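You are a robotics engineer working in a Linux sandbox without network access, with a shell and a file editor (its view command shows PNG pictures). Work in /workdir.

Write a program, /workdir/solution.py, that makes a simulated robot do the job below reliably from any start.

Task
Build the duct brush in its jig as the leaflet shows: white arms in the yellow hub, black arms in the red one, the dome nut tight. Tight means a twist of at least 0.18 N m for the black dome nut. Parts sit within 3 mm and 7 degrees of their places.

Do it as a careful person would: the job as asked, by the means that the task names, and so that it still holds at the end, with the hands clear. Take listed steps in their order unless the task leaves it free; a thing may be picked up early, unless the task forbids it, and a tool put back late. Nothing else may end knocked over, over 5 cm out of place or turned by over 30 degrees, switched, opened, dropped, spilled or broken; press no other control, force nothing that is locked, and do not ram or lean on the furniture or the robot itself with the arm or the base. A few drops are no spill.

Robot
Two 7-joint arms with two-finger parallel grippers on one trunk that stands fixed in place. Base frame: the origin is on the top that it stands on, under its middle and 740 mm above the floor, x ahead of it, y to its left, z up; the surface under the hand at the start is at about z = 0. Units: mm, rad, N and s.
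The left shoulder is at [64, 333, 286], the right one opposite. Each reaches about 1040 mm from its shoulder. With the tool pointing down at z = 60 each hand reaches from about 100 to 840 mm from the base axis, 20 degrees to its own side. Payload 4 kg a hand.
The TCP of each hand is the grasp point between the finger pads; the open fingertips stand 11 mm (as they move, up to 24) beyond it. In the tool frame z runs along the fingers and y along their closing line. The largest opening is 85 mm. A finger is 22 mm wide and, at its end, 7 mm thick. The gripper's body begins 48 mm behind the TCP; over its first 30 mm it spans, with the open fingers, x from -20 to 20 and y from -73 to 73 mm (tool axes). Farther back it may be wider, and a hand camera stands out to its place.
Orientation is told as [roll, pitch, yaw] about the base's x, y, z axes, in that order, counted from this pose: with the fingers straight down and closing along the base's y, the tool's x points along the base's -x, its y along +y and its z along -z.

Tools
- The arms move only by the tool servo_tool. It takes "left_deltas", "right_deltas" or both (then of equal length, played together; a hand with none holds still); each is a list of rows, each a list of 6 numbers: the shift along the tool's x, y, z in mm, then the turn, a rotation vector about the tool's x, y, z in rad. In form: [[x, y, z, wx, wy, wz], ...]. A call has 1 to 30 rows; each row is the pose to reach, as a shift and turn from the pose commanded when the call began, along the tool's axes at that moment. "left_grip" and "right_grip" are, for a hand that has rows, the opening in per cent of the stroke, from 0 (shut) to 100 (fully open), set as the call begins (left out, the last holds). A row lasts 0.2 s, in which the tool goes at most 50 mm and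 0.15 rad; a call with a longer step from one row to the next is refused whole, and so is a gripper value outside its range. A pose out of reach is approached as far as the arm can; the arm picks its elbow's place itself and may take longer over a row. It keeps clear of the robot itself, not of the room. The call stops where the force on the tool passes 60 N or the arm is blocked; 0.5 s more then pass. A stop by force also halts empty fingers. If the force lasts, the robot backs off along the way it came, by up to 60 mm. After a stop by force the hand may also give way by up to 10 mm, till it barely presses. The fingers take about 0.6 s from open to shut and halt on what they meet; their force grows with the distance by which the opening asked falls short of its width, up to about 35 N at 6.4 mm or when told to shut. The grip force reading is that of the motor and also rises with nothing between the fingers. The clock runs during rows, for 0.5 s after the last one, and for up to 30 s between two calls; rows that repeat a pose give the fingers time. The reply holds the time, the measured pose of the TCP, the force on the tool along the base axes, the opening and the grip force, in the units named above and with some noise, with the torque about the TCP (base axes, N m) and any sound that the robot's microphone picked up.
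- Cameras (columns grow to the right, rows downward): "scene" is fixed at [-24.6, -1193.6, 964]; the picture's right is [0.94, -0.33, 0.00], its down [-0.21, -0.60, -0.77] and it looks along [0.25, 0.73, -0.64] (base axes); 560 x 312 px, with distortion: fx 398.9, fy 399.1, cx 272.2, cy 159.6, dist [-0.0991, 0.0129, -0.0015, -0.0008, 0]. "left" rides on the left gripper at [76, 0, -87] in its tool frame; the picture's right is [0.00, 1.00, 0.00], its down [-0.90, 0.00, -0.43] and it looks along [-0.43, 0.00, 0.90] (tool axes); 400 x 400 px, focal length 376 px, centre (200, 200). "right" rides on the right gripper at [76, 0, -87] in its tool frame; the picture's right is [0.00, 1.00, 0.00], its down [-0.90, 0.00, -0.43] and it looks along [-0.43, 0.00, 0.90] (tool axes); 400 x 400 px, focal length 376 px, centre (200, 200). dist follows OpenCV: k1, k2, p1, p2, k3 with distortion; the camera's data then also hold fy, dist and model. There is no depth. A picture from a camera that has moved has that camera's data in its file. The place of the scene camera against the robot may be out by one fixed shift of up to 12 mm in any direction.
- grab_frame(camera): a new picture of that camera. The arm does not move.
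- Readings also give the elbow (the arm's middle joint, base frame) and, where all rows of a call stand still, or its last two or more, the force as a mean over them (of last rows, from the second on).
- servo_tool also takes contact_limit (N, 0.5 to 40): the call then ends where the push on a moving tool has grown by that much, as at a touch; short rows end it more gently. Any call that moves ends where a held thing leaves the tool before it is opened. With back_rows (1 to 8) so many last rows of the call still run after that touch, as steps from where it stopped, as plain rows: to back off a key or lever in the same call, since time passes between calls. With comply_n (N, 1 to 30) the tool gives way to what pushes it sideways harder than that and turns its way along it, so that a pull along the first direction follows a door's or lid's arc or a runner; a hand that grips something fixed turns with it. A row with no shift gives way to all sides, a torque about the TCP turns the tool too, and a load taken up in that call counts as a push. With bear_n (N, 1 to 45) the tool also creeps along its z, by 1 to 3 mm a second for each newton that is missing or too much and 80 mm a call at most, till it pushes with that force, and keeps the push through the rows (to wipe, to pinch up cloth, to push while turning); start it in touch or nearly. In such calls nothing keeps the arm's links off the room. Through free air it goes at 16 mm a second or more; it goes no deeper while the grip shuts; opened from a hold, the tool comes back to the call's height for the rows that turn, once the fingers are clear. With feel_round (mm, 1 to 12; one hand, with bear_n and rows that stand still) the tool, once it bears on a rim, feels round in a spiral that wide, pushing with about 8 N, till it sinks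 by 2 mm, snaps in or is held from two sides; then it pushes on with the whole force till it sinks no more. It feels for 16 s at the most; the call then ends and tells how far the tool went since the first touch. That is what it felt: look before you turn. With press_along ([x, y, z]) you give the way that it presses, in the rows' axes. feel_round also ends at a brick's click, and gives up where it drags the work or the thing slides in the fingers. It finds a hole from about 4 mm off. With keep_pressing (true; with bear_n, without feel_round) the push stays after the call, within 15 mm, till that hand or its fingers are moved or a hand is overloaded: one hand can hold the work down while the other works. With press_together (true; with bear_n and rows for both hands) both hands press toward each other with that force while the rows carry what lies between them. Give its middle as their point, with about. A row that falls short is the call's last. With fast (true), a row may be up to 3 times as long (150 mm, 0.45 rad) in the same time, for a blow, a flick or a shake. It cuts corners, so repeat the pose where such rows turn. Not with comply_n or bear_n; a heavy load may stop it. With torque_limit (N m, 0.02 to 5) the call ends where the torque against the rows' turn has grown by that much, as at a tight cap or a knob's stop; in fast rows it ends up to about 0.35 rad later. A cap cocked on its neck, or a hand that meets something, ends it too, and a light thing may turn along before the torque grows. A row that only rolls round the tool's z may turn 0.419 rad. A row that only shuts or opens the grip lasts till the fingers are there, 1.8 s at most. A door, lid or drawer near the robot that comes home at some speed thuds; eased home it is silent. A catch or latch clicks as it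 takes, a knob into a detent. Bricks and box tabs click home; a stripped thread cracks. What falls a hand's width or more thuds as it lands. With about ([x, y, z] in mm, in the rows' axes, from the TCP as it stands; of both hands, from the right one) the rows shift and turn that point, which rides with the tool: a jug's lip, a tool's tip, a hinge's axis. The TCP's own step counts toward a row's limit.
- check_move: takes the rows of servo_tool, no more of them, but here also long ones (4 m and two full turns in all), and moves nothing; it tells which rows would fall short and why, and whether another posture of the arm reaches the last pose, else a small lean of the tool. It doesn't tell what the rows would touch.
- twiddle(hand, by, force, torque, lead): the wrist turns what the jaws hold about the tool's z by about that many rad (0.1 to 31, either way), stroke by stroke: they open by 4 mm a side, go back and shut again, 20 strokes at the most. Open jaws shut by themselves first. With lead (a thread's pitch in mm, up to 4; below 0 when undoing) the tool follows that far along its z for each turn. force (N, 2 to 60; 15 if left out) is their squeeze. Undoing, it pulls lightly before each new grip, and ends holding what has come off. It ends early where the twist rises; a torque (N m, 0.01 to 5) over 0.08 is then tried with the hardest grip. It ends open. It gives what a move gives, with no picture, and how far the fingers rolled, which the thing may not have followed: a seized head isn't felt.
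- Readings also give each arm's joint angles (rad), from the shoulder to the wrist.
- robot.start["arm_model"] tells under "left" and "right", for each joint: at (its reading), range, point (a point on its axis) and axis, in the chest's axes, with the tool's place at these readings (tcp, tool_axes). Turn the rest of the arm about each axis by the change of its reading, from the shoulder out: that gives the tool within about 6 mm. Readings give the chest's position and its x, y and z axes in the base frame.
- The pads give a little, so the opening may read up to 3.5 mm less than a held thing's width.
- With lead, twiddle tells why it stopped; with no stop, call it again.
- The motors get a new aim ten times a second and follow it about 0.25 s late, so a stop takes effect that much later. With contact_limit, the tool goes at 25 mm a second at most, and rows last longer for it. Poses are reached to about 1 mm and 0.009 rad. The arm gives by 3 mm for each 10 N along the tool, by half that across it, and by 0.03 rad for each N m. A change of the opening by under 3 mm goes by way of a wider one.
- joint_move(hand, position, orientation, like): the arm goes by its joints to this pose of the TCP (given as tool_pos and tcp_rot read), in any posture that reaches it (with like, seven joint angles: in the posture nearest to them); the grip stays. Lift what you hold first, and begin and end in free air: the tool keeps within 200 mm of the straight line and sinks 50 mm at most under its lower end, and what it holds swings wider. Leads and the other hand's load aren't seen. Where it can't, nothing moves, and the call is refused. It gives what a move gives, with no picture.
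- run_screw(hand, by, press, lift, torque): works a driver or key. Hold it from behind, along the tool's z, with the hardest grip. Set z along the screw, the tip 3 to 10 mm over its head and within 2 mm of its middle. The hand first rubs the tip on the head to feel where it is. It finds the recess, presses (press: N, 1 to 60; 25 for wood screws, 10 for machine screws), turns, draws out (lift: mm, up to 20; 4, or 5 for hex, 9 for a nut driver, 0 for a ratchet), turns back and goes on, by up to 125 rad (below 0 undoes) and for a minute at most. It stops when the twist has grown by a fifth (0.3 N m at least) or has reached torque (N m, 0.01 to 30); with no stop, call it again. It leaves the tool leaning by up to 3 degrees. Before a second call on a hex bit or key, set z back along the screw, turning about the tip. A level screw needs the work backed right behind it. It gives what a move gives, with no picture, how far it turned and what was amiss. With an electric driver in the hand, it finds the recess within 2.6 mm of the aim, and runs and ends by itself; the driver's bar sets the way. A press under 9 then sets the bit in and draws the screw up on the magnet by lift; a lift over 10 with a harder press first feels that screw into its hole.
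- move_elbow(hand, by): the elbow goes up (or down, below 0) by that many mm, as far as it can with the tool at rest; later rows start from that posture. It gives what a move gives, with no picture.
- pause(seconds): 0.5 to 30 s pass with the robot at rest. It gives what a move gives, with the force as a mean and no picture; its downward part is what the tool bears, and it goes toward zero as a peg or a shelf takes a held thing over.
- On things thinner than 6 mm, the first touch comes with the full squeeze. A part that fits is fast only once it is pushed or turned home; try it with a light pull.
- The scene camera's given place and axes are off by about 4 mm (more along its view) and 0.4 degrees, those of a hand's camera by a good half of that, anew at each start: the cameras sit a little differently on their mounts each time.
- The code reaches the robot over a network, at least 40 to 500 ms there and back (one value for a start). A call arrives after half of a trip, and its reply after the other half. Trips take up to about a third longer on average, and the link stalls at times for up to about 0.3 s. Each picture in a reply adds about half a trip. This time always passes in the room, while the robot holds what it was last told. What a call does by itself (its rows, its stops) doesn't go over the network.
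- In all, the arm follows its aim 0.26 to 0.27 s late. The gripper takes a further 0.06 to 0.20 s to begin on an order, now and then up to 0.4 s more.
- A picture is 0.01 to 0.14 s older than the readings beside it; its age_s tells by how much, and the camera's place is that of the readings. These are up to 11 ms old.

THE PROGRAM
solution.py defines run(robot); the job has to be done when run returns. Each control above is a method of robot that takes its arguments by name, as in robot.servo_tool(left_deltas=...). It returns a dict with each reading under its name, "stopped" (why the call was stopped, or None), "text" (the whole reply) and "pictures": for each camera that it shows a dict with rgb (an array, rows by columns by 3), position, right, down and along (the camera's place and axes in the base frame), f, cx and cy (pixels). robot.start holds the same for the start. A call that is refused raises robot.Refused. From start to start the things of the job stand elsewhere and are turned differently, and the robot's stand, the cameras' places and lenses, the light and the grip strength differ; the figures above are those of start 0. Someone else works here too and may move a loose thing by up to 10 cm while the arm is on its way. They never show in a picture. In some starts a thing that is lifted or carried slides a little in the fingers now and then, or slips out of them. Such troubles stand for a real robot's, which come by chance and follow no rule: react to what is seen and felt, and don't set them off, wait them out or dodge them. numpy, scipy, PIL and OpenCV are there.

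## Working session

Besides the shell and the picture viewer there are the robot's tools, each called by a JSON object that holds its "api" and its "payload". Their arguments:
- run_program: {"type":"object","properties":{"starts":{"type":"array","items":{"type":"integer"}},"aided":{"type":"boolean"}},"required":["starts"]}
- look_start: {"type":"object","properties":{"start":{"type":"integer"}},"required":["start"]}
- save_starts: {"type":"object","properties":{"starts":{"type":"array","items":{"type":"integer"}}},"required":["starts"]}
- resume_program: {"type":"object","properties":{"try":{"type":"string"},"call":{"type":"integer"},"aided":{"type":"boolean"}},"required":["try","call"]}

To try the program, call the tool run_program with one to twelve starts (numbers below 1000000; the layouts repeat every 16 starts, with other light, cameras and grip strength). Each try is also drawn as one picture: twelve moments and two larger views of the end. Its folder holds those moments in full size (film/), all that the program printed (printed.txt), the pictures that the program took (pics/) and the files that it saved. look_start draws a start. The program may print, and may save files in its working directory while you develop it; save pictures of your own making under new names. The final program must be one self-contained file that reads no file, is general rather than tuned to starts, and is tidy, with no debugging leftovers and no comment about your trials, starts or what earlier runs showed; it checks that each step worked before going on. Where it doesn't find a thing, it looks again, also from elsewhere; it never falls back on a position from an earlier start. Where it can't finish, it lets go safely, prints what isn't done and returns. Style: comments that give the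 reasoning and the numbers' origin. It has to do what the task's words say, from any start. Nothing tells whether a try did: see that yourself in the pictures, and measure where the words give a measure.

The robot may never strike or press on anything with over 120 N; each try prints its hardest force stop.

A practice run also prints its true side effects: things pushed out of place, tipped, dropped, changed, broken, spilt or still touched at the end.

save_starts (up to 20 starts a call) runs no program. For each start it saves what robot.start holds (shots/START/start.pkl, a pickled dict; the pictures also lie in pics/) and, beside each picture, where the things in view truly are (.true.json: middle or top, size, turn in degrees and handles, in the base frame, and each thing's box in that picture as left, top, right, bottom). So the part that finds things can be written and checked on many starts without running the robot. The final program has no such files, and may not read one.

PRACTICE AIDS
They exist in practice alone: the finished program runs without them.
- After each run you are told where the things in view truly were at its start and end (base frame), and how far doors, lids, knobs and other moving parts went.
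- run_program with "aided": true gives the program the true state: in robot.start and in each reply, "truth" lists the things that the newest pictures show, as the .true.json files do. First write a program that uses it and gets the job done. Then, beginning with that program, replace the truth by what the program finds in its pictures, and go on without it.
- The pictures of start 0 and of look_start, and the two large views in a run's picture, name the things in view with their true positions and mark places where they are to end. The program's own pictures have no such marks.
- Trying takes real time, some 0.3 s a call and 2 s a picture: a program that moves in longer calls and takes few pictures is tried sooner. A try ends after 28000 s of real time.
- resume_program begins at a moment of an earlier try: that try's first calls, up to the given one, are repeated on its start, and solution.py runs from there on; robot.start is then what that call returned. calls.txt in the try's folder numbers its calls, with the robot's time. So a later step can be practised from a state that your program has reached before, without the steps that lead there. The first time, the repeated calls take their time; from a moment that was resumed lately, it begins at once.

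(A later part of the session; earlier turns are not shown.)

```bash
cd /workdir; cat src/p6.py
```

```text
# ---------------------------------------------------------------- handling parts

PITCH = 1.25        # of the arbor's M8 thread
TORQUE = 0.3        # N m; well over the 0.18 asked for, as the reading is only good to about 0.03


class Handler(Watcher):
    """Picks parts up, passes them from hand to hand, and puts them down."""

    def picks(self, part, room, plain):
        """The plain or the other ways to pick a part up, best first, as (hand, grasp, opening)."""
        options = []
        for hand, grasp in product(self.hands, grasps(part.kind)):
            if grasp.plain != plain or isinstance(grasp, RimGrasp) and lean(part.pose) < 1:
                continue
            *way, T = grasp.way_in(part)
            # A stretched arm must still be able to lift the part over its neighbours.
            if T[2, 2] > -0.6 or min(hand.slack(T), hand.slack(shift(z=70) @ T)) < 0.1:
                continue
            steps = [T] + [between(A, B, s) for A, B in zip(way, [*way[1:], T]) for s in (0, 0.4, 0.7)]
            for cost, spare, margin in grasp.clearances:
                shape = gripper(grasp.width, grasp.width + spare)
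                if all(room.admits(hand, step, shape, margin) for step in steps):
                    cost += (grasp.cost + 3 * (1 + T[2, 2]) + 2 * max(0, 0.5 - hand.slack(T)) + 0.2 * hand.parked
                             + 0.04 * abs(hand.joints(T)[6]) + abs(T[1, 3] - hand.shoulder[1]) / 1000
                             + 1.5 * part.tried.count((hand, grasp)))
                    options.append((cost, hand, grasp, grasp.width + spare))
                    break
        return [option[1:] for option in sorted(options, key=lambda option: option[0])]

    def looker(self, part):
        """The hand that is likely to pick a part up, and its pose for that."""
        room = self.room([part])
        for hand, grasp, _ in self.picks(part, room, True) or self.picks(part, room, False):
            return hand, grasp.way_in(part)[-1]
        hand = min(self.hands, key=lambda hand: abs(norm(hand.shoulder[:2] - part.middle[:2]) - 400))
        return hand, hand.chain(PARKED)[2]

    @staticmethod
    def close_on(hand, way, part, grasp):
        """Goes gently along the way to the grasp's pose and shuts the fingers."""
        *way, T = way
        back, rise = [hand.aim], 0
        for pose in way:        # where it touches the table, it goes on just above that
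            if hand.move(shift(z=rise) @ pose, step=4, contact_limit=4):
                rise = np.clip(hand.pose[2, 3] + 1 - pose[2, 3], rise, 5)
            back.insert(0, shift(z=1) @ hand.aim)
        if not hand.move(T, step=5, contact_limit=5) and gap(hand.pose, T)[0] > 1.6:
            hand.move(T @ inv(hand.pose) @ hand.aim, contact_limit=5)
        trouble = f'the fingers met something {gap(hand.pose, T)[0]:.0f} mm short of the {NAMES[part.kind]}'
        if gap(hand.pose, T)[0] < 3.5:
            opening = hand.width
            hand.grip(0)
            # The pads give by up to 3.5 mm; a hexagon caught on its corners is up to 3.7 mm wider.
            if abs(hand.width - grasp.width) < 4.5:
                miss = inv(hand.pose) @ T
                hand.part, hand.grasp, hand.hold = part, grasp, shift(miss[0, 3], 0, miss[2, 3]) @ inv(grasp.pose)
                hand.trail = []
                return
            trouble = f'the fingers shut to {hand.width:.0f} mm on the {NAMES[part.kind]}'
            hand.grip(opening)
        hand.move(*back, step=15)
        raise Trouble(trouble)

    def reach_for(self, part, hand, grasp, opening):
        """Takes hold of a part where it lies, after a last look from just above it; False if the arm cannot get there."""
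        start, *way = grasp.way_in(part)
        part.tried.append((hand, grasp))
        if not self.gets_to(hand, start, opening, way):
            return False
        if not part.astray:
            seen = fit(part, [self.snap(hand)], [4, 4, 0.2, 1e-3, 1e-3, 0.02], (8, 4, 2, 1.5), pivot=upright_pivot(part))
            if seen.support < FOUND or norm(seen.middle - part.middle) > 5:
                raise Trouble(f'the {NAMES[part.kind]} no longer lies under the hand')
            part.pose = seen.pose
        self.close_on(hand, grasp.way_in(part)[1:], part, grasp)
        return True

    def pick(self, part, hand, grasp, opening):
        if not self.reach_for(part, hand, grasp, opening):
            return False
        # A nut that did not run down is still on its thread. Undoing ends with the jaws shut once it is free.
        if part.kind == 'nut' and norm(part.middle[:2] - self.top.middle[:2]) < 8:
            for _ in range(5):
                self.twiddle(hand, -1)
                if hand.width < grasp.width + 3:
                    break
            else:
                self.let_go(hand)
                raise Trouble('the nut does not come off again')
        self.loose.remove(part)
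        hand.go(grasp.way_out(hand.aim), step=7)
        self.still_held(hand)
        return True

    def twiddle(self, hand, way):
        """Up to 20 strokes of turning the nut on (way 1) or off (way -1). Returns why they ended early."""
        reply = self.link.call('twiddle', hand=hand.name, by=25 * way, lead=PITCH * way, force=15, torque=TORQUE)
        hand.aim = hand.pose
        return reply['stopped'] or ''

    @staticmethod
    def holds(hand):
        return hand.part is not None and hand.width > max(1.5, hand.grasp.width - 5)

    def still_held(self, hand):
        if not self.holds(hand):
            raise Trouble(f'the {NAMES[hand.part.kind]} has slipped out of the fingers')

    @staticmethod
    def let_go(hand, spare=16, back=30):
        """Opens the fingers, backs off, and returns the part at the pose in which it was left."""
        part, hand.part, hand.trail = hand.part, None, []
        part.pose = hand.pose @ hand.hold
        hand.grip(hand.grasp.width + spare)
        for pose in hand.grasp.way_down(hand.aim):      # where it touches the table, it goes on just above that
            if hand.move(pose, step=4, contact_limit=4):
                hand.move(shift(*pose[:2, 3] - hand.pose[:2, 3], 1.5) @ hand.aim, step=4, contact_limit=4)
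        hand.move(hand.aim @ shift(z=-back), step=10)
        return part

    def meeting(self, giver, first, second, part):
        """The lowest pose in free air at which the giver can offer the part to the other hand, or None."""
        taker = self.other(giver)
        room = self.room([part])
        shapes = [np.vstack([gripper(grasp.width + 18), Part(part.kind, inv(grasp.pose)).bulk()]) for grasp in (first, second)]
        # Each hand points across from its own side, so that the two arms stay apart.
        turns = []
        for tilt, swing, k in product((0.8, 1.2, PI / 2), (0, -0.4, 0.4), range(12)):
            A = turn(z=swing) @ turn(x=-giver.side * tilt) @ turn(z=k * PI / 6) @ DOWN
            B = A @ inv(first.pose) @ second.pose
            if B[1, 2] * giver.side > 0.5 and B[2, 2] < 0.05:
                turns.append((A, B))
        for z in (110, 170, 230, 290):
            options = []
            for x, y, poses in product((320, 400), (-200, -100, 0, 100, 200), turns):
                poses = [shift(x, y, z) @ T for T in poses]
                slack = min(hand.slack(T) for hand, T in zip((giver, taker), poses))
                if slack > 0.15 and all(room.admits(hand, T @ shift(z=-back), shape, WIDE) for back in (0, 70)
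                                        for hand, T, shape in zip((giver, taker), poses, shapes)):
                    options.append((slack, poses[0]))
            if options:
                return max(options, key=lambda option: option[0])[1]
        return None

    def check_offer(self, giver):
        """Measures with both cameras how the part hangs in the giver's fingers; held off its middle, it may have swung."""
        views, pads = [self.snap(hand) for hand in self.hands], inv(giver.hold) @ shift(z=15)
        fingers = [apply(giver.pose, piece) for piece in finger_pieces(giver.width)]
        fits = [fit(Part(giver.part.kind, giver.pose @ giver.hold @ pads @ turn(y=swing) @ inv(pads)), views,
                    [5, 1, 5, 0.03, 0.12, 0.05], covers=fingers, pivot=pads) for swing in sorted(np.arange(-6, 7) / 8, key=abs)]
        seen = max(fits, key=lambda seen: seen.support + 0.1 * (seen is fits[0]))
        if seen.support > FOUND:
            giver.hold = inv(giver.pose) @ seen.pose

    def hand_over(self, giver, pose, second):
        taker, part = self.other(giver), giver.part
        self.travel(giver, pose, then=[pose @ shift(z=-70)])
        T = giver.pose @ giver.hold @ second.pose
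        self.travel(taker, T @ shift(z=-70), second.width + 18, [T])
        self.still_held(giver)
        self.check_offer(giver)
        T = giver.pose @ giver.hold @ second.pose
        taker.move(T @ shift(z=-45), step=5, contact_limit=5)
        self.close_on(taker, [T], part, second)
        self.let_go(giver, back=70)
        self.still_held(taker)
        self.park(giver)

    def take(self, part, suits):
        """Gets a part into a hand with a grasp that suits, if need be by way of the other hand. Returns that hand."""
        room, picks = self.room([part]), []
        for plain in (True, False):
            picks += self.picks(part, room, plain)
            for hand, grasp, opening in picks:
                if grasp.plain == plain and suits(hand, grasp) and self.pick(part, hand, grasp, opening):
                    return hand
        # Handing over takes a part whose pose is known well; of a plate on its boss the turn is not.
        for (hand, first, opening), second in product([] if part.astray or part.kind in PLATES else picks, grasps(part.kind)):
            if (second.cost == 0 and first.pose[:3, 2] @ second.pose[:3, 2] < 0.4 and side_by_side(first, second)
                    and suits(self.other(hand), second) and (pose := self.meeting(hand, first, second, part)) is not None
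                    and self.pick(part, hand, first, opening)):
                self.hand_over(hand, pose, second)
                return self.other(hand)
        return None

    def brush(self):
        """The room that the finished brush will take."""
        return apply(self.built[0].pose, ring(BRUSH_RADIUS, BRUSH_TOP))

    def free_spot(self, hand, part, grasp, hold, near):
        """The tool's pose for putting a part on a flat, open spot close to the pose near, or None.

        Stood there, it can be picked up with a plain grasp, even once the brush is finished.
        """
        others = [other for other in self.loose if other is not part]
        # The flat disc hardly shows among the heights, so all parts are taken to be taller. A stray one needs elbow room.
        pieces = ([piece + 20 * UP for other in others for piece in other.solids()]
                  + [ring(110, 40) + [*other.middle[:2], 0] for other in others if other.astray])
        room, grid = self.room([part], [self.brush(), *pieces]), self.bench.grid
        centred, rest = shift(*-Part(part.kind, shift()).middle[:2]), Part(part.kind, grasp.rest(hold))
        rest = shift(*-rest.middle[:2], -rest.bulk()[:, 2].min()) @ rest.pose
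        ground = ndimage.binary_erosion(self.bench.open, iterations=14) & (grid.xy[..., 0] > 170)
        spots = grid.xy[::10, ::10][(ground & (room.tops(34) < 10))[::10, ::10]]
        ways = [(norm(xy - near[:2, 3]) + 30 * abs(wrap(k * PI / 6 - heading(near))), xy, k)
                for xy, k in product(spots, range(12))]
        for _, xy, k in sorted(ways, key=lambda way: way[0]):
            level = grid.at(room.height, xy)
            spot = shift(*xy, level) @ turn(z=k * PI / 6)
            there, T = Part(part.kind, spot @ centred), spot @ rest @ inv(hold)
            if hand.slack(T) < 0.25:
                continue
            under = Part(part.kind, spot @ rest).bulk()
            if (grid.at(ground, under).all() and grid.at(room.tops(30), under).max() < level + 10
                    and grid.at(room.height, under).min() == level == grid.at(room.tops(6), under).max()
                    and all(room.admits(hand, shift(z=4) @ pose, gripper(grasp.width, grasp.width + 18), (10, 0))
                            for pose in [T, *grasp.way_down(T)])
                    and all(any(taker.slack(there.pose @ plain.pose) > 0.25 and plain.pose[0, 0] * way > 0
                                for taker, plain, _ in self.picks(there, room, True)) for way in (1, -1))):
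                return T
        return None

    def put_down(self, hand):
        """Puts the held part on a free spot."""
        part = hand.part
        T = self.free_spot(hand, part, hand.grasp, hand.hold, hand.pose @ hand.hold)
        if T is None:
            raise Trouble(f'there is no free spot for the {NAMES[part.kind]}')
        self.travel(hand, shift(z=25) @ T)
        self.still_held(hand)
        hand.move(shift(z=-12) @ T, step=4, contact_limit=4)
        self.loose.append(self.let_go(hand, back=run_up(part.kind)))
        part.tried.clear()

    def set_aside(self, part):
        """Stands a part on a free spot, or at least lays it there."""
        for stand in (True, False):
            hand = self.take(part, lambda hand, grasp: grasp.stands_up == stand
                             and self.free_spot(hand, part, grasp, inv(grasp.pose), part.pose) is not None)
            if hand:
                return self.put_down(hand)
        part.astray = True
        raise Trouble(f'no hand can get at the {NAMES[part.kind]}')
```

```bash
cd /workdir; cat src/p7.py
```

```text
# ---------------------------------------------------------------- building

# For each part on the axis: what it rests on, and how far its foot lies above that one's foot.
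RESTS = dict(arbor=('jig', 20), yellow=('arbor', 27), red=('yellow', 28), disc=('red', 28), nut=('arbor', 100))
HUB_OF = dict(white='yellow', black='red')
# How far above its place each part first meets the work: the socket's rim, the arbor's tip or the pocket's rim.
ENTRY = dict(arbor=22, yellow=88, red=60, disc=32, nut=15, white=12, black=12)
THREAD = 7.2        # the nut meets the thread this far above its place
HOVER = 150.        # a part's foot at this height clears the arbor's tip by 15 mm
TRIES, SETBACKS = 12, 40


class Builder(Handler):
    def __init__(self, robot):
        super().__init__(robot)
        self.listed = 0                 # so many loose parts should be known; with fewer, one has been lost sight of
        self.work_in_doubt = False
        self.setbacks = 0

    def find(self, kind):
        return next(part for part in self.built if part.kind == kind)

    def places(self, kind):
        """Where the next part of a kind may go, as (the part it rests on, its pose in that one's frame)."""
        if kind not in ARMS:
            below, rise = RESTS[kind]
            return [(self.find(below), shift(z=rise) @ turn(z=k * PI / 3)) for k in range(6)]
        hub = self.find(HUB_OF[kind])
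        empty = [pocket for pocket in POCKETS[hub.kind]
                 if all(gap(hub.pose @ pocket, arm.pose)[0] > 15 for arm in self.built if arm.kind == kind)]
        # The pockets that point at loose parts are filled last, when most of those are gone.
        return [(hub, max(empty, key=lambda pocket: min(norm(apply(hub.pose @ pocket, [80, 0, 0])[:2] - part.middle[:2])
                                                        for part in self.loose)))]

    def best_place(self, hand, hold, places):
        """Of these places the one that the hand reaches with most to spare, holding a part like this; or None."""
        room, shape, options = self.room(self.built), gripper(12, 40), []
        for place in places:
            T = place[0].pose @ place[1] @ inv(hold)
            poses = T, shift(z=110) @ T
            if all(room.admits(hand, pose, shape, EASY) for pose in poses):
                slack = min(hand.slack(pose) for pose in poses)
                options.append((min(slack, 0.7) - 0.03 * abs(hand.joints(T)[6]), slack, place))
        return max((option for option in options if option[1] > 0.15), key=lambda option: option[0], default=[None])[-1]

    def make_room(self, arm, place):
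        """Sets aside the loose parts that would be hard to get at once an arm is in this place."""
        new = Part(arm.kind, place[0].pose @ place[1])
        for part in [part for part in self.loose if part is not arm]:
            distance = new.distance(part)
            if distance < 22 or distance < 80 and not self.picks(part, self.room([part], new.solids()), True):
                self.locate(part, self.looker)
                self.set_aside(part)

    def clear_corners(self):
        """Sets aside what lies so close to the basket that the hand has to lean over the jig to get it."""
        for part in self.loose[:]:
            if part.middle[0] > self.top.middle[0] and norm(part.middle - self.top.middle) < 260 and not self.picks(
                    part, self.room([part]), True):
                self.locate(part, self.looker)
                self.set_aside(part)

    def free_the_jig(self):
        """Slides the jig, by as little as will do, to where the brush's bristles clear the basket."""
        jig, grid, bare = self.built[0], self.bench.grid, Room(self.bench, [])
        tall = ndimage.distance_transform_edt(bare.height < 40) * grid.cell
        bumps = ndimage.distance_transform_edt(bare.height < 1) * grid.cell
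        if grid.at(tall, jig.middle) > BRUSH_RADIUS + 4:
            return
        spots = grid.xy[(tall > BRUSH_RADIUS + 8) & (bumps > min(70, grid.at(bumps, jig.middle) - 2))]
        way = shift(*spots[norm(spots - jig.middle[:2]).argmin()] - jig.middle[:2])
        swept = grid.footprint(np.vstack([jig.solids()[0], apply(way, jig.solids()[0])]), 10)
        for part in [part for part in self.loose if grid.at(swept, part.bulk()).any()]:
            self.locate(part, self.looker)
            self.set_aside(part)
        self.work_in_doubt = True
        for hand, grasp, opening in self.picks(jig, self.room([jig]), True):
            # Its boss is a cone, which slips out of the fingers when lifted; so it is slid, with 5 to 10 N.
            if hand.slack(way @ jig.pose @ grasp.pose) > 0.1 and self.reach_for(jig, hand, grasp, opening):
                goal = way @ hand.pose
                for _ in range(4):      # the arm gives way, and stays some millimetres behind
                    hand.move(shift(*goal[:2, 3] - hand.pose[:2, 3]) @ hand.aim, step=4, contact_limit=20)
                    if norm(goal[:2, 3] - hand.pose[:2, 3]) < 2:
                        break
                self.let_go(hand)
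                jig.pose = shift(*jig.pose[:2, 3]) @ turn(z=heading(jig.pose))
                self.find_work(hand)
                self.work_in_doubt = False
                break
        if grid.at(tall, jig.middle) < BRUSH_RADIUS + 4:
            raise Trouble('the jig stands too near the basket')

    def can_pick(self, part, without=()):
        room = self.room([part, *without])
        return bool(self.picks(part, room, True) or self.picks(part, room, False))

    def rescue(self, part):
        """Gets a stray part to where it lies free, first taking away what is in the way, be it of the work."""
        hemmed_in = False
        for _ in ORDER:
            self.locate(part, self.looker)
            if self.can_pick(part):
                if not part.astray and not hemmed_in:
                    return
                self.set_aside(part)
                hemmed_in = False
                continue
            part.astray = hemmed_in = True
            near = [other for other in self.loose + self.built[1:] if other is not part and other.distance(part) < 70]
            # The work comes apart only from the top.
            others = [other for other in near if other in self.loose]
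            if not self.can_pick(part, others):
                others += [other for other in self.built[1:] if other.kind == self.built[-1].kind]
            other = min(filter(self.can_pick, others), key=part.distance, default=None)
            if other is None or not self.can_pick(part, near):
                break
            if other in self.built:
                self.unbuild(other)
            else:
                self.locate(other, self.looker)
            self.set_aside(other)
        raise Trouble(f'no hand can get at the {NAMES[part.kind]}')

    def unbuild(self, part):
        self.built.remove(part)
        self.loose.append(part)
        self.listed += 1
        part.astray = True

    def fetch(self, part, places):
        """Gets a part into a hand that can build it in, by way of a better spot if it lies awkwardly."""
        for _ in range(3):
            self.locate(part, self.looker)
            if part.astray:
                raise Trouble(f'the {NAMES[part.kind]} does not lie free')
            hand = self.take(part, lambda hand, grasp: grasp.plain and self.best_place(hand, inv(grasp.pose), places))
            if hand:
                return hand
            self.set_aside(part)
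        raise Trouble(f'no hand can take the {NAMES[part.kind]} to its place')

    def line_up(self, hand, place):
        """Brings the held part over its place, measuring part and work in one picture. Returns the tool's final pose."""
        below, there = place
        raised = below.pose @ there
        raised = shift(z=(80 if hand.part.kind == 'arbor' else HOVER) - raised[2, 3]) @ raised @ inv(hand.hold)
        # The work shows above the held part when its axis lies 16 degrees above the picture's middle.
        eye, ray = apply(raised, CAMERA), (raised @ turn(y=np.radians(16)))[:3, :3] @ GAZE
        miss = self.top.middle - (eye + ray * (self.top.middle[2] - eye[2]) / ray[2])
        self.travel(hand, shift(*miss) @ raised)
        self.still_held(hand)
        view = self.snap(hand)
        self.check_hold(hand, view)
        if not self.follow([view], Part(hand.part.kind, view.tool @ hand.hold).solids()):
            self.work_in_doubt = True
            raise Trouble('the work is not where it was')
        T = below.pose @ there @ inv(hand.hold)
        over, entry = shift(z=hand.aim[2, 3] - T[2, 3]) @ T, shift(z=ENTRY[hand.part.kind] + 9) @ T
        hand.go(over, over, entry, step=20)
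        return T

    @staticmethod
    def press(hand, rows, **options):
        """Plays the rows while pressing straight down with 8 N."""
        hand.servo(rows, bear_n=8, press_along=(-hand.aim[2, :3]).tolist(), **options)

    def twist(self, hand):
        """Turns a hexagon to and fro, ever wider, under a light push, until it sinks into its mate."""
        level, angle = hand.pose[2, 3], 0.
        for end in np.radians([7, -7, 18, -18, 32, -32]):
            while abs(end - angle) > 1e-3:
                step = np.clip(end - angle, -0.13, 0.13)
                axis = shift(*(hand.pose @ hand.hold)[:3, 3])
                self.press(hand, [axis @ turn(z=step * s) @ inv(axis) @ hand.aim for s in (0.25, 0.5, 0.75, 1)])
                angle += step
                if hand.pose[2, 3] < level - 3:
                    return

    def seat(self, hand, T):
        """Lowers the held part until it rests at the pose T, feeling its way where it sticks."""
        kind = hand.part.kind
        for attempt in range(6):
            touched = hand.move(shift(z=T[2, 3] - 5 - hand.aim[2, 3]) @ hand.aim, step=4, contact_limit=6)
            self.still_held(hand)
            short = hand.pose[2, 3] - T[2, 3]
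            if not touched and short < -3:
                raise Trouble(f'the {NAMES[kind]} met nothing at its place')
            # Once it is halfway in, only its seat can stop it.
            if short < min(ENTRY[kind] / 2, 3.5 if kind == 'nut' else 9):
                return
            # A hub past the arbor's tip can only stick on the hexagon's corners.
            if kind in HUBS and short < ENTRY[kind] - 10 or kind == 'arbor' and short > 15 and attempt % 2:
                self.twist(hand)
            else:
                self.press(hand, [hand.aim] * 3, feel_round=4 + attempt)
            hand.move(shift(z=1.5) @ hand.aim)
        raise Trouble(f'the {NAMES[kind]} sticks {short:.0f} mm above its place')

    def tighten(self, hand):
        """Runs the nut down, which takes about three calls, until the wrist feels the torque. Returns whether it did."""
        # A nut that sits askew in the fingers would be levered off the thread; so it is gripped anew, from straight above.
        if lean(hand.pose @ DOWN) > 0.05 or abs(inv(hand.hold)[:2, 3]).max() > 3:
            grasp, foot = grasps('nut')[0], (hand.pose @ hand.hold)[:3, 3]
            hand.grip(grasp.width + 10)
            hand.move(shift(*foot) @ turn(z=heading(hand.pose @ DOWN)) @ grasp.pose, step=3, contact_limit=5)
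            hand.hold = inv(grasp.pose)
        level = hand.pose[2, 3]
        for _ in range(7):
            if 'torque asked for' in self.twiddle(hand, 1):
                return True
            if hand.pose[2, 3] > level + 1.5 or not self.holds(hand):
                break
        return False

    def inspect(self, hand, part, place, views=()):
        """Checks that a part sits in its place, in the views given or in new ones, and counts it as built. Returns the views."""
        kind, (below, there) = part.kind, place
        if kind in ARMS:        # the block's top shows its depth in the pocket to 0.7 mm; the bristles tell little
            targets, lines, play = BLOCK[1::2], arm_outlines(kind, UP)[:1], [2, 2, 6, 0.01, 0.02, 0.03]
        else:
            there = shift(*there[:3, 3]) @ turn(z=heading(inv(below.pose) @ part.pose))
            targets, lines, play = [[0, 0, 30]], outlines(part), [3, 3, 6, 0.05, 0.05, 0.1]
        for sight in [None] * bool(views) + [(220, (0.15, UPRIGHT_SLANT)), (180, (0.3, 0.6))]:
            part.pose = below.pose @ there
            if sight:
                views = self.look(hand, apply(part.pose, targets), hand.aim, *sight)
            if kind not in (*HUBS, 'disc'):
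                self.follow(views, part.solids())
            goal = below.pose @ there
            seen = fit(Part(kind, goal), views, play, (8, 4, 2, 1.5), [] if kind in ('arbor', 'nut') else self.built[1].solids(), lines)
            off, part.pose = seen.pose[:3, 3] - goal[:3, 3], seen.pose
            if seen.support > FOUND and abs(off[2]) < 2.2 and norm(off[:2]) < 5 and lean(seen.pose) < 0.1:
                # The disc has play on the arbor; the other parts show where the whole work is.
                part.pose, part.astray = shift(*off[:2] * (kind == 'disc')) @ goal, False
                self.loose.remove(part)
                self.built.append(part)
                self.listed -= 1
                if kind in HUBS:
                    self.follow(views)
                return views
        raise Trouble(f'the {NAMES[kind]} does not sit in its place')

    def review_arms(self):
        """Checks the last six arms once more before a plate covers them."""
        hand = min(self.hands, key=lambda hand: hand.parked)
        views = self.look_at_work(hand)
        if not self.follow(views):
            self.find_work(hand)
        for arm in self.built[-6:]:
            self.unbuild(arm)
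            views = self.inspect(hand, arm, (self.top, inv(self.top.pose) @ arm.pose), views)

    @property
    def to_do(self):
        return ORDER[max(0, len(self.built) - 1):]

    def add(self):
        """The leaflet's next step."""
        if not self.to_do:
            return
        if len(self.loose) < self.listed or not any(part.kind == self.to_do[0] for part in self.loose):
            self.survey()
            self.listed = len(self.loose)
        while strays := [part for part in self.loose if part.astray]:
            self.rescue(max(strays, key=lambda part: part.middle[2]))
        kind = self.to_do[0]
        # Those nearest to the work go first, before the brush grows over them.
        part = min((part for part in self.loose if part.kind == kind), default=None,
                   key=lambda part: norm(part.middle[:2] - self.top.middle[:2]))
        if part is None:
            raise Trouble(f'no {NAMES[kind]} is to be seen')
        places = self.places(kind)
        if kind in ARMS:
            self.make_room(part, places[0])
        elif self.built[-1].kind in ARMS:
            self.review_arms()
        hand = self.fetch(part, places)
        place = self.best_place(hand, hand.hold, places) or places[0]
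        T = shift(z=THREAD * (kind == 'nut')) @ self.line_up(hand, place)
        self.seat(hand, T)
        tight = kind != 'nut' or self.tighten(hand)
        self.loose.append(self.let_go(hand, spare=9))
        if gap(hand.aim, T)[1] > 0.2:       # turning may have left the wrist near its stop
            hand.move(shift(z=30) @ T)
        if not tight:
            raise Trouble('the nut does not get tight')
        self.inspect(hand, part, place)
        self.straighten(hand)

    def recover(self):
        """Gets both hands empty and parked, and the work found again."""
        for hand in self.hands:
            if self.holds(hand):
                self.put_down(hand)
            elif hand.part:
                # It will have come to rest somewhere below the hand.
                part, hand.part = hand.part, None
                part.pose, part.astray = shift(*hand.pose[:2, 3]), True
                self.loose.append(part)
                hand.grip(hand.grasp.width + 9)
        for hand in self.hands:
            self.park(hand)
        if self.work_in_doubt:
            self.work_in_doubt = False
            self.find_work(min(self.hands, key=lambda hand: hand.parked))

    def persist(self, step):
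        """Tries a step up to TRIES times, as long as the whole job has not had too many setbacks."""
        for attempt in range(min(TRIES, SETBACKS - self.setbacks)):
            try:
                if attempt:
                    self.recover()
                # After two failures, other parts may not lie where they were seen either.
                if attempt == 2 and not any(part.astray for part in self.loose):
                    self.listed = np.inf
                return step()
            except (Trouble, ValueError, cv2.error) as trouble:     # the latter two where pictures show nothing to go by
                self.setbacks += 1
                print(f'A step did not work: {trouble}.')
        raise Trouble('trying again did not help')

    def prepare(self):
        self.persist(self.get_ready)
        self.persist(self.first_survey)
        self.listed = len(self.loose)
        self.persist(self.free_the_jig)
        self.persist(self.clear_corners)

    def build(self):
        self.prepare()
        while self.to_do:
            self.persist(self.add)

    def withdraw(self):
        """Leaves both hands empty and clear of the table."""
        for hand in self.hands:
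            if self.holds(hand):
                try:
                    self.put_down(hand)
                except Trouble:     # with no way to a free spot, it is set on whatever lies below
                    hand.move(shift(z=-hand.aim[2, 3]) @ hand.aim, step=5, contact_limit=4)
                    self.loose.append(self.let_go(hand, back=70))
            hand.part = None
        for hand in self.hands:
            try:
                self.park(hand)
            except Trouble as trouble:
                print(f'The {hand.name} hand stays where it is: {trouble}.')


def run(robot):
    builder = Builder(robot)
    try:
        builder.build()
        print('The brush is built and its nut is tight.')
    except Trouble as trouble:
        print(f'Not done, as {trouble}: ' + ', '.join(NAMES[kind] for kind in builder.to_do))
    builder.withdraw()
```

```bash
cd /workdir; cat hook.py; cat lg.sh; W=170 ./lg.sh 023_start47 1040 1100 | head -90; echo; W=170 ./lg.sh 023_start54 430 475 | head -70
```

```text
SEED=3; PROB=dict(white=.1,black=.15,nut=.7,yellow=.25,red=.35,disc=.35,arbor=.6)
_rng = np.random.default_rng(int(abs(_S['start']['left_tool_pos'][0]) * 10) + SEED)
_line_up0 = Builder.line_up
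_dropped = set()
def _line_up(self, hand, place):
    key = len(self.built)
    if key not in _dropped and _rng.random() < PROB.get(hand.part.kind, 0):
        _dropped.add(key)
        came = hand.pose[:3, 3]
        raised = place[0].pose @ place[1]
        raised = shift(z=(80 if hand.part.kind == 'arbor' else HOVER) - raised[2, 3]) @ raised @ inv(hand.hold)
        eye, ray = apply(raised, CAMERA), (raised @ turn(y=np.radians(16)))[:3, :3] @ GAZE
        goal = shift(*self.top.middle - (eye + ray * (self.top.middle[2] - eye[2]) / ray[2])) @ raised
        way = came[:2] - goal[:2, 3]; way = way / norm(way) * _rng.uniform(10, 150)
        if self.gets_to(hand, shift(*way) @ goal):
            hand.move(goal, goal, goal, grip=hand.grasp.width + 10, step=max(5, norm(way) / 4))
            hand.grip(0)
            L('FORCED DROP', hand.part.kind, len(self.built), goal[:3, 3], way)
            self.still_held(hand)
    _dropped.add(key)
    return _line_up0(self, hand, place)
Builder.line_up = _line_up
#!/bin/sh
# lg.sh run from to : compact log
awk -v a=${2:-0} -v b=${3:-99999} '{n=substr($1,2)+0} n>=a && n<=b' runs/$1/log.txt | grep -v -E 'servo.*(travel<|look<|park<|calibrate<|overlook<)|  shot ' | sed -E 's/STOP stopped in row ([0-9]+) \([a-z]+ hand\): the force on the tool changed.*(asked|halted)[^<]* ([a-z_]+<)/TOUCH \3/; s/J3 [-0-9.]+ el [-0-9]+//; s/<(add|build|prepare|fetch|take)//g; s/ +/ /g' | cut -c1-${W:-210}
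[1040 2752] servo r 1 [ 427.6 -606.6 36.1] F [ 0.1 0.1 -0.5] w 26.1 {'right_grip': 0.0} grip<close_on<reach_for
[1041 2754] servo r 4 [ 428.5 -606.1 61.1] F [ 0.8 0.8 -0.2] w 26.1 pick
[1042 2760] servo r 23 [ 376.9 -289.7 180.4] F [-0.1 0.6 -0.6] w 26.1 drive
[1043 2762] servo r 6 [ 355.1 -156.6 181.2] F [-0.4 -0.4 0.4] w 36.1 {'right_grip': 42.4} add<run
[1044 2763] servo r 1 [ 355.1 -156.9 181.2] F [-0.4 0.6 -0.3] w 0.0 {'right_grip': 0.0} grip
[1044 2763] FORCED DROP disc 16 [ 355.5 -156.5 180.9] [ 21.8 -134.1]
[1044 2763] TROUBLE the cover disc has slipped out of the fingers still_held
[1044 2763] PRINT A step did not work: the cover disc has slipped out of the fingers.
[1045 2765] servo r 1 [ 355.1 -156.9 181.2] F [-0.1 0.4 0.1] w 34.8 {'right_grip': 41.2} grip<recover
[1047 2778] servo l 24 [353.1 -32.4 255. ] F [ 0. -0.2 0.4] w 85.3 {'left_grip': 100.0} drive<hunt<locate
[1049 2783] servo l 14 [462.1 -95.7 255.3] F [ 0. -0.4 -0.3] w 85.3 drive<hunt<locate
[1052 2791] servo l 30 [ 323. -184.3 247.8] F [-0.6 0. -0.3] w 85.3 drive<hunt<locate
[1053 2795] servo l 17 [ 248.4 -219. 255. ] F [0.4 0.3 0.1] w 85.3 drive<hunt<locate
[1056 2800] servo l 14 [247.4 -95.1 255.5] F [-0.4 0.8 0.9] w 85.3 drive<hunt<locate
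[1059 2808] servo l 30 [ 346. -168.2 279.4] F [-0.6 0.7 0.1] w 85.3 drive<hunt<locate
[1060 2812] servo l 15 [ 407.4 -187.2 282.5] F [-0.7 0.3 -0.7] w 85.3 drive<hunt<locate
[1063 2824] servo r 28 [ 356.7 -280.8 254.4] F [0.4 1. 0.1] w 85.1 {'right_grip': 100.0} drive<hunt<locate
[1064 2824] fit follow<follow_blow<hunt red [ 382.9 -122.2 89. ] yaw -9.3 lean 0.0 sup 0.86 moved [-1.2 -1.4 -0. ] | TRUE yaw -129.0 tilt 0 d [-0.1 -0.2 -1. ]
[1064 2824] fit follow<follow_blow<hunt red [ 382.8 -122.3 89. ] yaw -9.3 lean 0.0 sup 0.87 moved [-0. -0. -0.] | TRUE yaw -129.0 tilt 0 d [-0.2 -0.3 -1. ]
[1064 2824] fit <genexpr><spot_astray<hunt disc [ 388.7 -297.1 8.5] yaw 35.7 lean 178.8 sup 0.44 moved [0.7 2.3 0.4] 
[1064 2824] fit <genexpr><spot_astray<hunt disc [ 388.5 -297. 21.3] yaw 35.7 lean 1.1 sup 0.40 moved [0.5 3.8 0.5] 
[1064 2824] fit <genexpr><spot_astray<hunt disc [ 388.5 -297. 21.3] yaw 0.1 lean 1.1 sup 0.39 moved [-0.8 3.1 0.5] 
[1064 2824] fit <genexpr><spot_astray<hunt disc [ 388.5 -297. 21.3] yaw 0.3 lean 1.1 sup 0.39 moved [-3.1 3.1 1.6] 
[1064 2824] fit <genexpr><spot_astray<hunt disc [ 388.4 -297.1 21.3] yaw 45.1 lean 1.1 sup 0.38 moved [-0.4 2.1 0.5] 
[1064 2824] fit <genexpr><spot_astray<hunt disc [ 388.5 -297. 21.3] yaw 45.3 lean 1.1 sup 0.39 moved [-2.1 0.5 1.5] 
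[1064 2824] fit <genexpr><spot_astray<hunt disc [ 388.5 -297. 21.3] yaw 90.0 lean 1.1 sup 0.38 moved [0.5 1.8 0.5] 
[1064 2824] fit <genexpr><spot_astray<hunt disc [ 388.5 -297. 21.3] yaw 90.1 lean 1.2 sup 0.39 moved [ 0.5 -0.5 1.5] 
[1064 2824] fit <genexpr><spot_astray<hunt disc [ 388.5 -297. 21.3] yaw 135.0 lean 1.1 sup 0.38 moved [1.4 2.2 0.5] 
[1064 2824] fit <genexpr><spot_astray<hunt disc [ 388.5 -297. 21.2] yaw 134.9 lean 1.1 sup 0.38 moved [3.1 0.5 1.5] 
[1064 2824] fit <genexpr><spot_astray<hunt disc [ 388.5 -297. 21.2] yaw 179.9 lean 1.1 sup 0.38 moved [1.8 3.1 0.5] 
[1064 2824] fit <genexpr><spot_astray<hunt disc [ 388.5 -297. 21.3] yaw 179.7 lean 1.1 sup 0.38 moved [4.1 3.1 1.5] 
[1064 2824] fit <genexpr><spot_astray<hunt disc [ 388.4 -297.1 21.3] yaw -135.1 lean 1.0 sup 0.38 moved [1.4 3.9 0.5] 
[1064 2824] fit <genexpr><spot_astray<hunt disc [ 388.4 -297.1 21.3] yaw -135.3 lean 1.0 sup 0.39 moved [3. 5.6 1.5] 
[1064 2824] fit <genexpr><spot_astray<hunt disc [ 388.5 -297. 21.3] yaw -90.1 lean 1.1 sup 0.38 moved [0.5 4.3 0.5] 
[1064 2824] fit <genexpr><spot_astray<hunt disc [ 388.5 -297. 21.3] yaw -90.2 lean 1.0 sup 0.38 moved [0.5 6.7 1.5] 
[1064 2824] fit <genexpr><spot_astray<hunt disc [ 388.5 -297. 21.2] yaw -45.0 lean 1.1 sup 0.39 moved [-0.4 4. 0.5] 
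[1064 2824] fit <genexpr><spot_astray<hunt disc [ 388.5 -297. 21.2] yaw -44.9 lean 1.1 sup 0.39 moved [-2. 5.7 1.5] 
[1064 2824] ASTRAY disc 6 views [ 355.1 -156.9 8.5] disc [ 388.8 -297.2 8.9] yaw 35.7 lean 179.1 sup 0.43
[1066 2836] servo r 19 [ 282. -360.5 255.5] F [-0.9 0.4 -0.6] w 85.1 drive<hunt<locate
[1069 2841] servo r 15 [ 388.7 -421.1 255.5] F [ 0.6 0.4 -0.5] w 85.1 drive<hunt<locate
[1071 2846] servo r 17 [ 495.7 -358.9 254.2] F [-0.4 -0.6 -0.5] w 85.1 drive<hunt<locate
[1073 2851] servo r 17 [ 495.8 -235.4 254.8] F [ 0.3 -0.2 0.6] w 85.1 drive<hunt<locate
[1075 2856] servo r 17 [ 388.1 -173.4 254.5] F [-0.2 -0.6 -0.1] w 85.1 drive<hunt<locate
[1078 2860] servo r 13 [ 280.9 -235.5 255.8] F [ 0.4 -0.8 0.6] w 85.1 drive<hunt<locate
[1081 2867] servo r 23 [ 348.8 -260. 282. ] F [ 1.2 -1. -0.1] w 85.1 drive<hunt<locate
[1082 2872] servo r 18 [ 393.3 -290.7 290.9] F [-0.4 -0.2 -0.4] w 85.1 drive<hunt<locate
[1083 2872] fit follow<follow_blow<hunt red [ 383.7 -120.1 89. ] yaw -9.5 lean 0.0 sup 0.81 moved [0.8 2.1 0. ] | TRUE yaw -129.0 tilt 0 d [ 0.7 1.9 -1. ]
[1083 2872] fit follow<follow_blow<hunt red [ 383.7 -120.1 89. ] yaw -9.5 lean 0.0 sup 0.82 moved [ 0. -0. 0.] | TRUE yaw -129.0 tilt 0 d [ 0.7 1.9 -1. ]
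[1083 2872] fit <genexpr><spot_astray<hunt disc [ 389.6 -295.8 8.6] yaw 148.0 lean 178.0 sup 0.39 moved [-0.8 0.9 0.8] 
[1083 2872] fit <genexpr><spot_astray<hunt disc [ 389.4 -295.3 21.2] yaw 148.0 lean 2.0 sup 0.41 moved [0. 1.6 0.6] 
[1083 2872] fit <genexpr><spot_astray<hunt disc [ 389.4 -295.3 21.2] yaw 0.2 lean 2.0 sup 0.40 moved [-1.7 1.5 0.7] 
[1083 2872] fit <genexpr><spot_astray<hunt disc [ 389.4 -295.3 21.3] yaw 0.6 lean 2.0 sup 0.40 moved [-4.1 1.5 1.7] 
[1083 2872] fit <genexpr><spot_astray<hunt disc [ 389.4 -295.3 21.2] yaw 45.2 lean 2.0 sup 0.40 moved [-1.4 0.6 0.7] 
[1083 2872] fit <genexpr><spot_astray<hunt disc [ 389.4 -295.3 21.2] yaw 45.5 lean 2.0 sup 0.41 moved [-3. -1.1 1.7] 
[1083 2872] fit <genexpr><spot_astray<hunt disc [ 389.4 -295.3 21.2] yaw 90.1 lean 2.0 sup 0.40 moved [-0.5 0.2 0.7] 
[1083 2872] fit <genexpr><spot_astray<hunt disc [ 389.4 -295.3 21.2] yaw 90.2 lean 2.0 sup 0.40 moved [-0.5 -2.1 1.7] 
[1083 2872] fit <genexpr><spot_astray<hunt disc [ 389.4 -295.3 21.2] yaw 134.9 lean 2.0 sup 0.41 moved [0.4 0.6 0.7] 
[1083 2872] fit <genexpr><spot_astray<hunt disc [ 389.4 -295.3 21.2] yaw 134.7 lean 2.0 sup 0.41 moved [ 2.1 -1.1 1.7] 
[1083 2872] fit <genexpr><spot_astray<hunt disc [ 389.4 -295.3 21.2] yaw 179.8 lean 2.0 sup 0.41 moved [0.8 1.5 0.7] 
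[1083 2872] fit <genexpr><spot_astray<hunt disc [ 389.4 -295.3 21.2] yaw 179.4 lean 1.9 sup 0.41 moved [3.1 1.5 1.7] 
[1083 2872] fit <genexpr><spot_astray<hunt disc [ 389.4 -295.3 21.2] yaw -135.2 lean 1.9 sup 0.40 moved [0.4 2.4 0.7] 
[1083 2872] fit <genexpr><spot_astray<hunt disc [ 389.4 -295.3 21.2] yaw -135.6 lean 1.9 sup 0.41 moved [2.1 4. 1.7] 
[1083 2872] fit <genexpr><spot_astray<hunt disc [ 389.5 -295.3 21.2] yaw -90.1 lean 2.0 sup 0.42 moved [-0.4 2.8 0.7] 
[1083 2872] fit <genexpr><spot_astray<hunt disc [ 389.4 -295.3 21.2] yaw -90.2 lean 1.9 sup 0.42 moved [-0.5 5.1 1.7] 
[1083 2872] fit <genexpr><spot_astray<hunt disc [ 389.4 -295.3 21.2] yaw -44.9 lean 1.9 sup 0.41 moved [-1.4 2.4 0.7] 
[1083 2872] fit <genexpr><spot_astray<hunt disc [ 389.4 -295.3 21.2] yaw -44.7 lean 1.9 sup 0.41 moved [-3. 4. 1.7] 
[1083 2872] ASTRAY disc 7 views [ 388.8 -297.2 8.9] disc [ 389.1 -295.1 21.7] yaw 179.8 lean 2.1 sup 0.36
[1083 2872] TROUBLE no hand can get at the cover disc rescue
[1083 2872] PRINT A step did not work: no hand can get at the cover disc.
[1086 2889] joint r 0 [ 489.1 -294.4 640.9] F [-0.1 0.2 0.5] w 85.1 swing<park<recover
[1090 2900] search {'disc': 1} ['disc[ 389. -298.]1.00']
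[1090 2900] measure disc [ 389.7 -295.5 21.8] yaw -0.0 lean 1.9 sup 0.25 moved [ 0.4 2.7 13.3] 
[1096 2924] measure disc [ 389.2 -295.5 21.9] yaw 0.0 lean 1.8 sup 0.27 moved [-0. 2.7 13.4] 
[1100 2934] search {'disc': 1} ['disc[ 390. -299.]1.00']
[1100 2934] measure disc [ 389.3 -295.7 22.1] yaw 0.0 lean 2.1 sup 0.26 moved [-0.4 3.5 13.6] 

[431 905] servo r 15 [380.1 11.3 255.5] F [0.6 0.3 0.2] w 85.0 drive<hunt<locate
[433 910] servo r 19 [379.9 135.3 254.7] F [ 0.1 0.8 -0.2] w 85.0 drive<hunt<locate
[436 915] servo r 19 [272.8 197.3 253.8] F [-0.6 1.1 0.1] w 85.0 drive<hunt<locate
[439 920] servo r 17 [165.4 136. 255.5] F [0. 0.1 0.6] w 85.0 drive<hunt<locate
[442 925] servo r 18 [221.1 41.5 283. ] F [ 0.7 -0.6 -1. ] w 85.0 drive<hunt<locate
[443 925] fit follow<follow_blow<hunt yellow [280. 35. 61.1] yaw -110.7 lean 0.0 sup 0.95 moved [-0.5 2.2 -0. ] | TRUE yaw -51.0 tilt 0 d [0. 1. 0.1]
[443 925] fit follow<follow_blow<hunt yellow [280. 35. 61.1] yaw -110.7 lean 0.0 sup 0.94 moved [-0. -0. -0.] | TRUE yaw -51.0 tilt 0 d [0. 1. 0.1]
[443 925] fit <genexpr><spot_astray<hunt red [329.5 -77.7 14.1] yaw -122.6 lean 179.6 sup 0.63 moved [ 1. -5.2 -0.7] | TRUE yaw 179.0 tilt 180 d [-0.5 1.3 0.1]
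[443 925] fit <genexpr><spot_astray<hunt red [329.4 -77.8 26.2] yaw -122.6 lean 0.4 sup 0.91 moved [-2. -2.5 -0.2] | TRUE yaw 179.0 tilt 180 d [-0.6 1.2 12.2]
[443 925] fit <genexpr><spot_astray<hunt red [329.4 -77.8 26.2] yaw -0.0 lean 0.4 sup 0.91 moved [-1.8 -3.9 -0.4] | TRUE yaw 179.0 tilt 180 d [-0.6 1.2 12.2]
[443 925] fit <genexpr><spot_astray<hunt red [329.4 -77.8 26.2] yaw -0.1 lean 0.4 sup 0.91 moved [-4. -3.9 0.5] | TRUE yaw 179.0 tilt 180 d [-0.6 1.2 12.2]
[443 925] fit <genexpr><spot_astray<hunt red [329.4 -77.8 26.2] yaw 45.0 lean 0.4 sup 0.91 moved [-1.5 -4.8 -0.4] | TRUE yaw 179.0 tilt 180 d [-0.6 1.2 12.2]
[443 925] fit <genexpr><spot_astray<hunt red [329.4 -77.8 26.2] yaw 45.1 lean 0.4 sup 0.90 moved [-3. -6.3 0.5] | TRUE yaw 179.0 tilt 180 d [-0.6 1.2 12.2]
[443 925] fit <genexpr><spot_astray<hunt red [329.4 -77.8 26.2] yaw 90.0 lean 0.4 sup 0.90 moved [-0.6 -5.1 -0.4] | TRUE yaw 179.0 tilt 180 d [-0.6 1.2 12.2]
[443 925] fit <genexpr><spot_astray<hunt red [329.4 -77.8 26.2] yaw 90.1 lean 0.4 sup 0.91 moved [-0.6 -7.4 0.5] | TRUE yaw 179.0 tilt 180 d [-0.6 1.2 12.2]
[443 925] fit <genexpr><spot_astray<hunt red [329.4 -77.8 26.2] yaw 135.0 lean 0.4 sup 0.90 moved [ 0.2 -4.7 -0.4] | TRUE yaw 179.0 tilt 180 d [-0.6 1.2 12.2]
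[443 925] fit <genexpr><spot_astray<hunt red [329.4 -77.8 26.2] yaw 135.1 lean 0.5 sup 0.90 moved [ 1.8 -6.3 0.5] | TRUE yaw 179.0 tilt 180 d [-0.6 1.2 12.2]
[443 925] fit <genexpr><spot_astray<hunt red [329.4 -77.8 26.2] yaw -180.0 lean 0.4 sup 0.90 moved [ 0.6 -3.9 -0.5] | TRUE yaw 179.0 tilt 180 d [-0.6 1.2 12.2]
[443 925] fit <genexpr><spot_astray<hunt red [329.4 -77.8 26.2] yaw -180.0 lean 0.4 sup 0.90 moved [ 2.8 -3.9 0.5] | TRUE yaw 179.0 tilt 180 d [-0.6 1.2 12.2]
[443 925] fit <genexpr><spot_astray<hunt red [329.4 -77.8 26.2] yaw -135.0 lean 0.5 sup 0.90 moved [ 0.3 -3.1 -0.4] | TRUE yaw 179.0 tilt 180 d [-0.6 1.2 12.2]
[443 925] fit <genexpr><spot_astray<hunt red [329.4 -77.8 26.2] yaw -135.1 lean 0.5 sup 0.90 moved [ 1.8 -1.5 0.5] | TRUE yaw 179.0 tilt 180 d [-0.6 1.2 12.2]
[443 925] fit <genexpr><spot_astray<hunt red [329.4 -77.8 26.2] yaw -90.0 lean 0.4 sup 0.91 moved [-0.6 -2.7 -0.4] | TRUE yaw 179.0 tilt 180 d [-0.6 1.2 12.2]
[443 925] fit <genexpr><spot_astray<hunt red [329.4 -77.8 26.2] yaw -90.1 lean 0.4 sup 0.90 moved [-0.6 -0.5 0.5] | TRUE yaw 179.0 tilt 180 d [-0.6 1.2 12.2]
[443 925] fit <genexpr><spot_astray<hunt red [329.4 -77.8 26.2] yaw -45.0 lean 0.4 sup 0.91 moved [-1.5 -3. -0.4] | TRUE yaw 179.0 tilt 180 d [-0.6 1.2 12.2]
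[443 925] fit <genexpr><spot_astray<hunt red [329.4 -77.8 26.2] yaw -45.1 lean 0.4 sup 0.90 moved [-3. -1.5 0.5] | TRUE yaw 179.0 tilt 180 d [-0.6 1.2 12.2]
[443 925] ASTRAY red 6 views [272.9 73.3 14. ] red [329.5 -77.7 26.2] yaw 68.4 lean 0.3 sup 0.27 | NEAR [330.0, -79.0, 14.0] yaw 179.0 tilt 180
[445 953] servo r 30 [260.2 -36.6 283.2] F [0.1 0.8 0.8] w 85.0 drive<hunt<locate
[446 960] servo r 30 [ 275.2 -120.1 272.6] F [ 0.1 -0.4 -0.7] w 85.0 drive<hunt<locate
[447 966] servo r 29 [ 268.1 -184.7 255.3] F [0.1 0.2 0. ] w 85.0 drive<hunt<locate
[450 971] servo r 16 [ 391.8 -184.4 254.5] F [-0.2 -0.7 0.7] w 85.0 drive<hunt<locate
[452 975] servo r 17 [453. -77.4 254.3] F [-0.4 0.3 -0.1] w 85.0 drive<hunt<locate
[454 980] servo r 17 [391.3 29.5 254.7] F [ 0.1 0.2 -0.3] w 85.0 drive<hunt<locate
[457 984] servo r 17 [267.9 28.1 254. ] F [ 0.1 -0.2 -1.2] w 85.0 drive<hunt<locate
[460 990] servo r 18 [268.7 -76.6 283.3] F [ 0.3 -0.5 0.4] w 85.0 drive<hunt<locate
[461 990] fit follow<follow_blow<hunt yellow [279.8 34.9 61.1] yaw -110.8 lean 0.0 sup 0.91 moved [-0.2 -0.1 -0. ] | TRUE yaw -51.0 tilt 0 d [-0.2 0.9 0.1]
[461 990] fit follow<follow_blow<hunt yellow [279.8 34.9 61.1] yaw -110.8 lean 0.0 sup 0.91 moved [-0. 0. -0.] | TRUE yaw -51.0 tilt 0 d [-0.2 0.9 0.1]
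[461 990] fit <genexpr><spot_astray<hunt red [329.3 -77.9 26.1] yaw 93.4 lean 0.4 sup 0.88 moved [0.8 0.2 2. ] | TRUE yaw 179.0 tilt 180 d [-0.7 1.1 12.1]
[461 990] fit <genexpr><spot_astray<hunt red [329.4 -77.9 14.2] yaw 93.4 lean 179.6 sup 0.67 moved [0.1 0.7 2.2] | TRUE yaw 179.0 tilt 180 d [-0.6 1.1 0.2]
[461 990] fit <genexpr><spot_astray<hunt red [329.3 -77.9 26.1] yaw -0.0 lean 0.4 sup 0.88 moved [-0.8 0.4 2.1] | TRUE yaw 179.0 tilt 180 d [-0.7 1.1 12.1]
[461 990] fit <genexpr><spot_astray<hunt red [329.3 -77.9 26.1] yaw -0.1 lean 0.4 sup 0.89 moved [-3.1 0.4 3. ] | TRUE yaw 179.0 tilt 180 d [-0.7 1.1 12.1]
[461 990] fit <genexpr><spot_astray<hunt red [329.3 -77.9 26.1] yaw 45.0 lean 0.4 sup 0.87 moved [-0.5 -0.5 2.1] | TRUE yaw 179.0 tilt 180 d [-0.7 1.1 12.1]
[461 990] fit <genexpr><spot_astray<hunt red [329.3 -77.9 26.1] yaw 45.0 lean 0.4 sup 0.88 moved [-2.1 -2.1 3. ] | TRUE yaw 179.0 tilt 180 d [-0.7 1.1 12.1]
[461 990] fit <genexpr><spot_astray<hunt red [329.3 -77.9 26.1] yaw 90.0 lean 0.4 sup 0.88 moved [ 0.4 -0.8 2.1] | TRUE yaw 179.0 tilt 180 d [-0.7 1.1 12.1]
[461 990] fit <genexpr><spot_astray<hunt red [329.3 -77.9 26.1] yaw 90.1 lean 0.4 sup 0.88 moved [ 0.4 -3.1 3. ] | TRUE yaw 179.0 tilt 180 d [-0.7 1.1 12.1]
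[461 990] fit <genexpr><spot_astray<hunt red [329.3 -77.9 26.1] yaw 135.0 lean 0.4 sup 0.88 moved [ 1.2 -0.5 2.1] | TRUE yaw 179.0 tilt 180 d [-0.7 1.1 12.1]
[461 990] fit <genexpr><spot_astray<hunt red [329.3 -77.9 26.1] yaw 135.1 lean 0.4 sup 0.89 moved [ 2.8 -2.1 3. ] | TRUE yaw 179.0 tilt 180 d [-0.7 1.1 12.1]
[461 990] fit <genexpr><spot_astray<hunt red [329.3 -77.9 26.1] yaw -180.0 lean 0.4 sup 0.89 moved [1.6 0.4 2.1] | TRUE yaw 179.0 tilt 180 d [-0.7 1.1 12.1]
[461 990] fit <genexpr><spot_astray<hunt red [329.3 -77.9 26.1] yaw -179.9 lean 0.4 sup 0.89 moved [3.8 0.4 3. ] | TRUE yaw 179.0 tilt 180 d [-0.7 1.1 12.1]
[461 990] fit <genexpr><spot_astray<hunt red [329.3 -77.9 26.1] yaw -135.0 lean 0.4 sup 0.88 moved [1.2 1.2 2.1] | TRUE yaw 179.0 tilt 180 d [-0.7 1.1 12.1]
[461 990] fit <genexpr><spot_astray<hunt red [329.3 -77.9 26.1] yaw -135.0 lean 0.4 sup 0.89 moved [2.8 2.8 3. ] | TRUE yaw 179.0 tilt 180 d [-0.7 1.1 12.1]
[461 990] fit <genexpr><spot_astray<hunt red [329.3 -77.9 26.1] yaw -90.0 lean 0.4 sup 0.87 moved [0.4 1.6 2.1] | TRUE yaw 179.0 tilt 180 d [-0.7 1.1 12.1]
[461 990] fit <genexpr><spot_astray<hunt red [329.3 -77.9 26.1] yaw -90.1 lean 0.4 sup 0.89 moved [0.4 3.8 3. ] | TRUE yaw 179.0 tilt 180 d [-0.7 1.1 12.1]
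[461 990] fit <genexpr><spot_astray<hunt red [329.3 -77.9 26.1] yaw -45.0 lean 0.4 sup 0.88 moved [-0.5 1.2 2.1] | TRUE yaw 179.0 tilt 180 d [-0.7 1.1 12.1]
[461 990] fit <genexpr><spot_astray<hunt red [329.3 -77.9 26.1] yaw -45.1 lean 0.4 sup 0.89 moved [-2.1 2.8 3. ] | TRUE yaw 179.0 tilt 180 d [-0.7 1.1 12.1]
[461 990] ASTRAY red 6 views [329.5 -77.7 26.2] red [329.4 -77.8 26.1] yaw -32.7 lean 0.3 sup 0.25 | NEAR [330.0, -79.0, 14.0] yaw 179.0 tilt 180
[461 990] TROUBLE the red hub is not where it was locate<rescue
[461 990] PRINT A step did not work: the red hub is not where it was.
[466 1024] joint r 0 [ 492.1 -295.2 640.2] F [ 0. -0.5 -0.4] w 85.0 swing<park<recover
```

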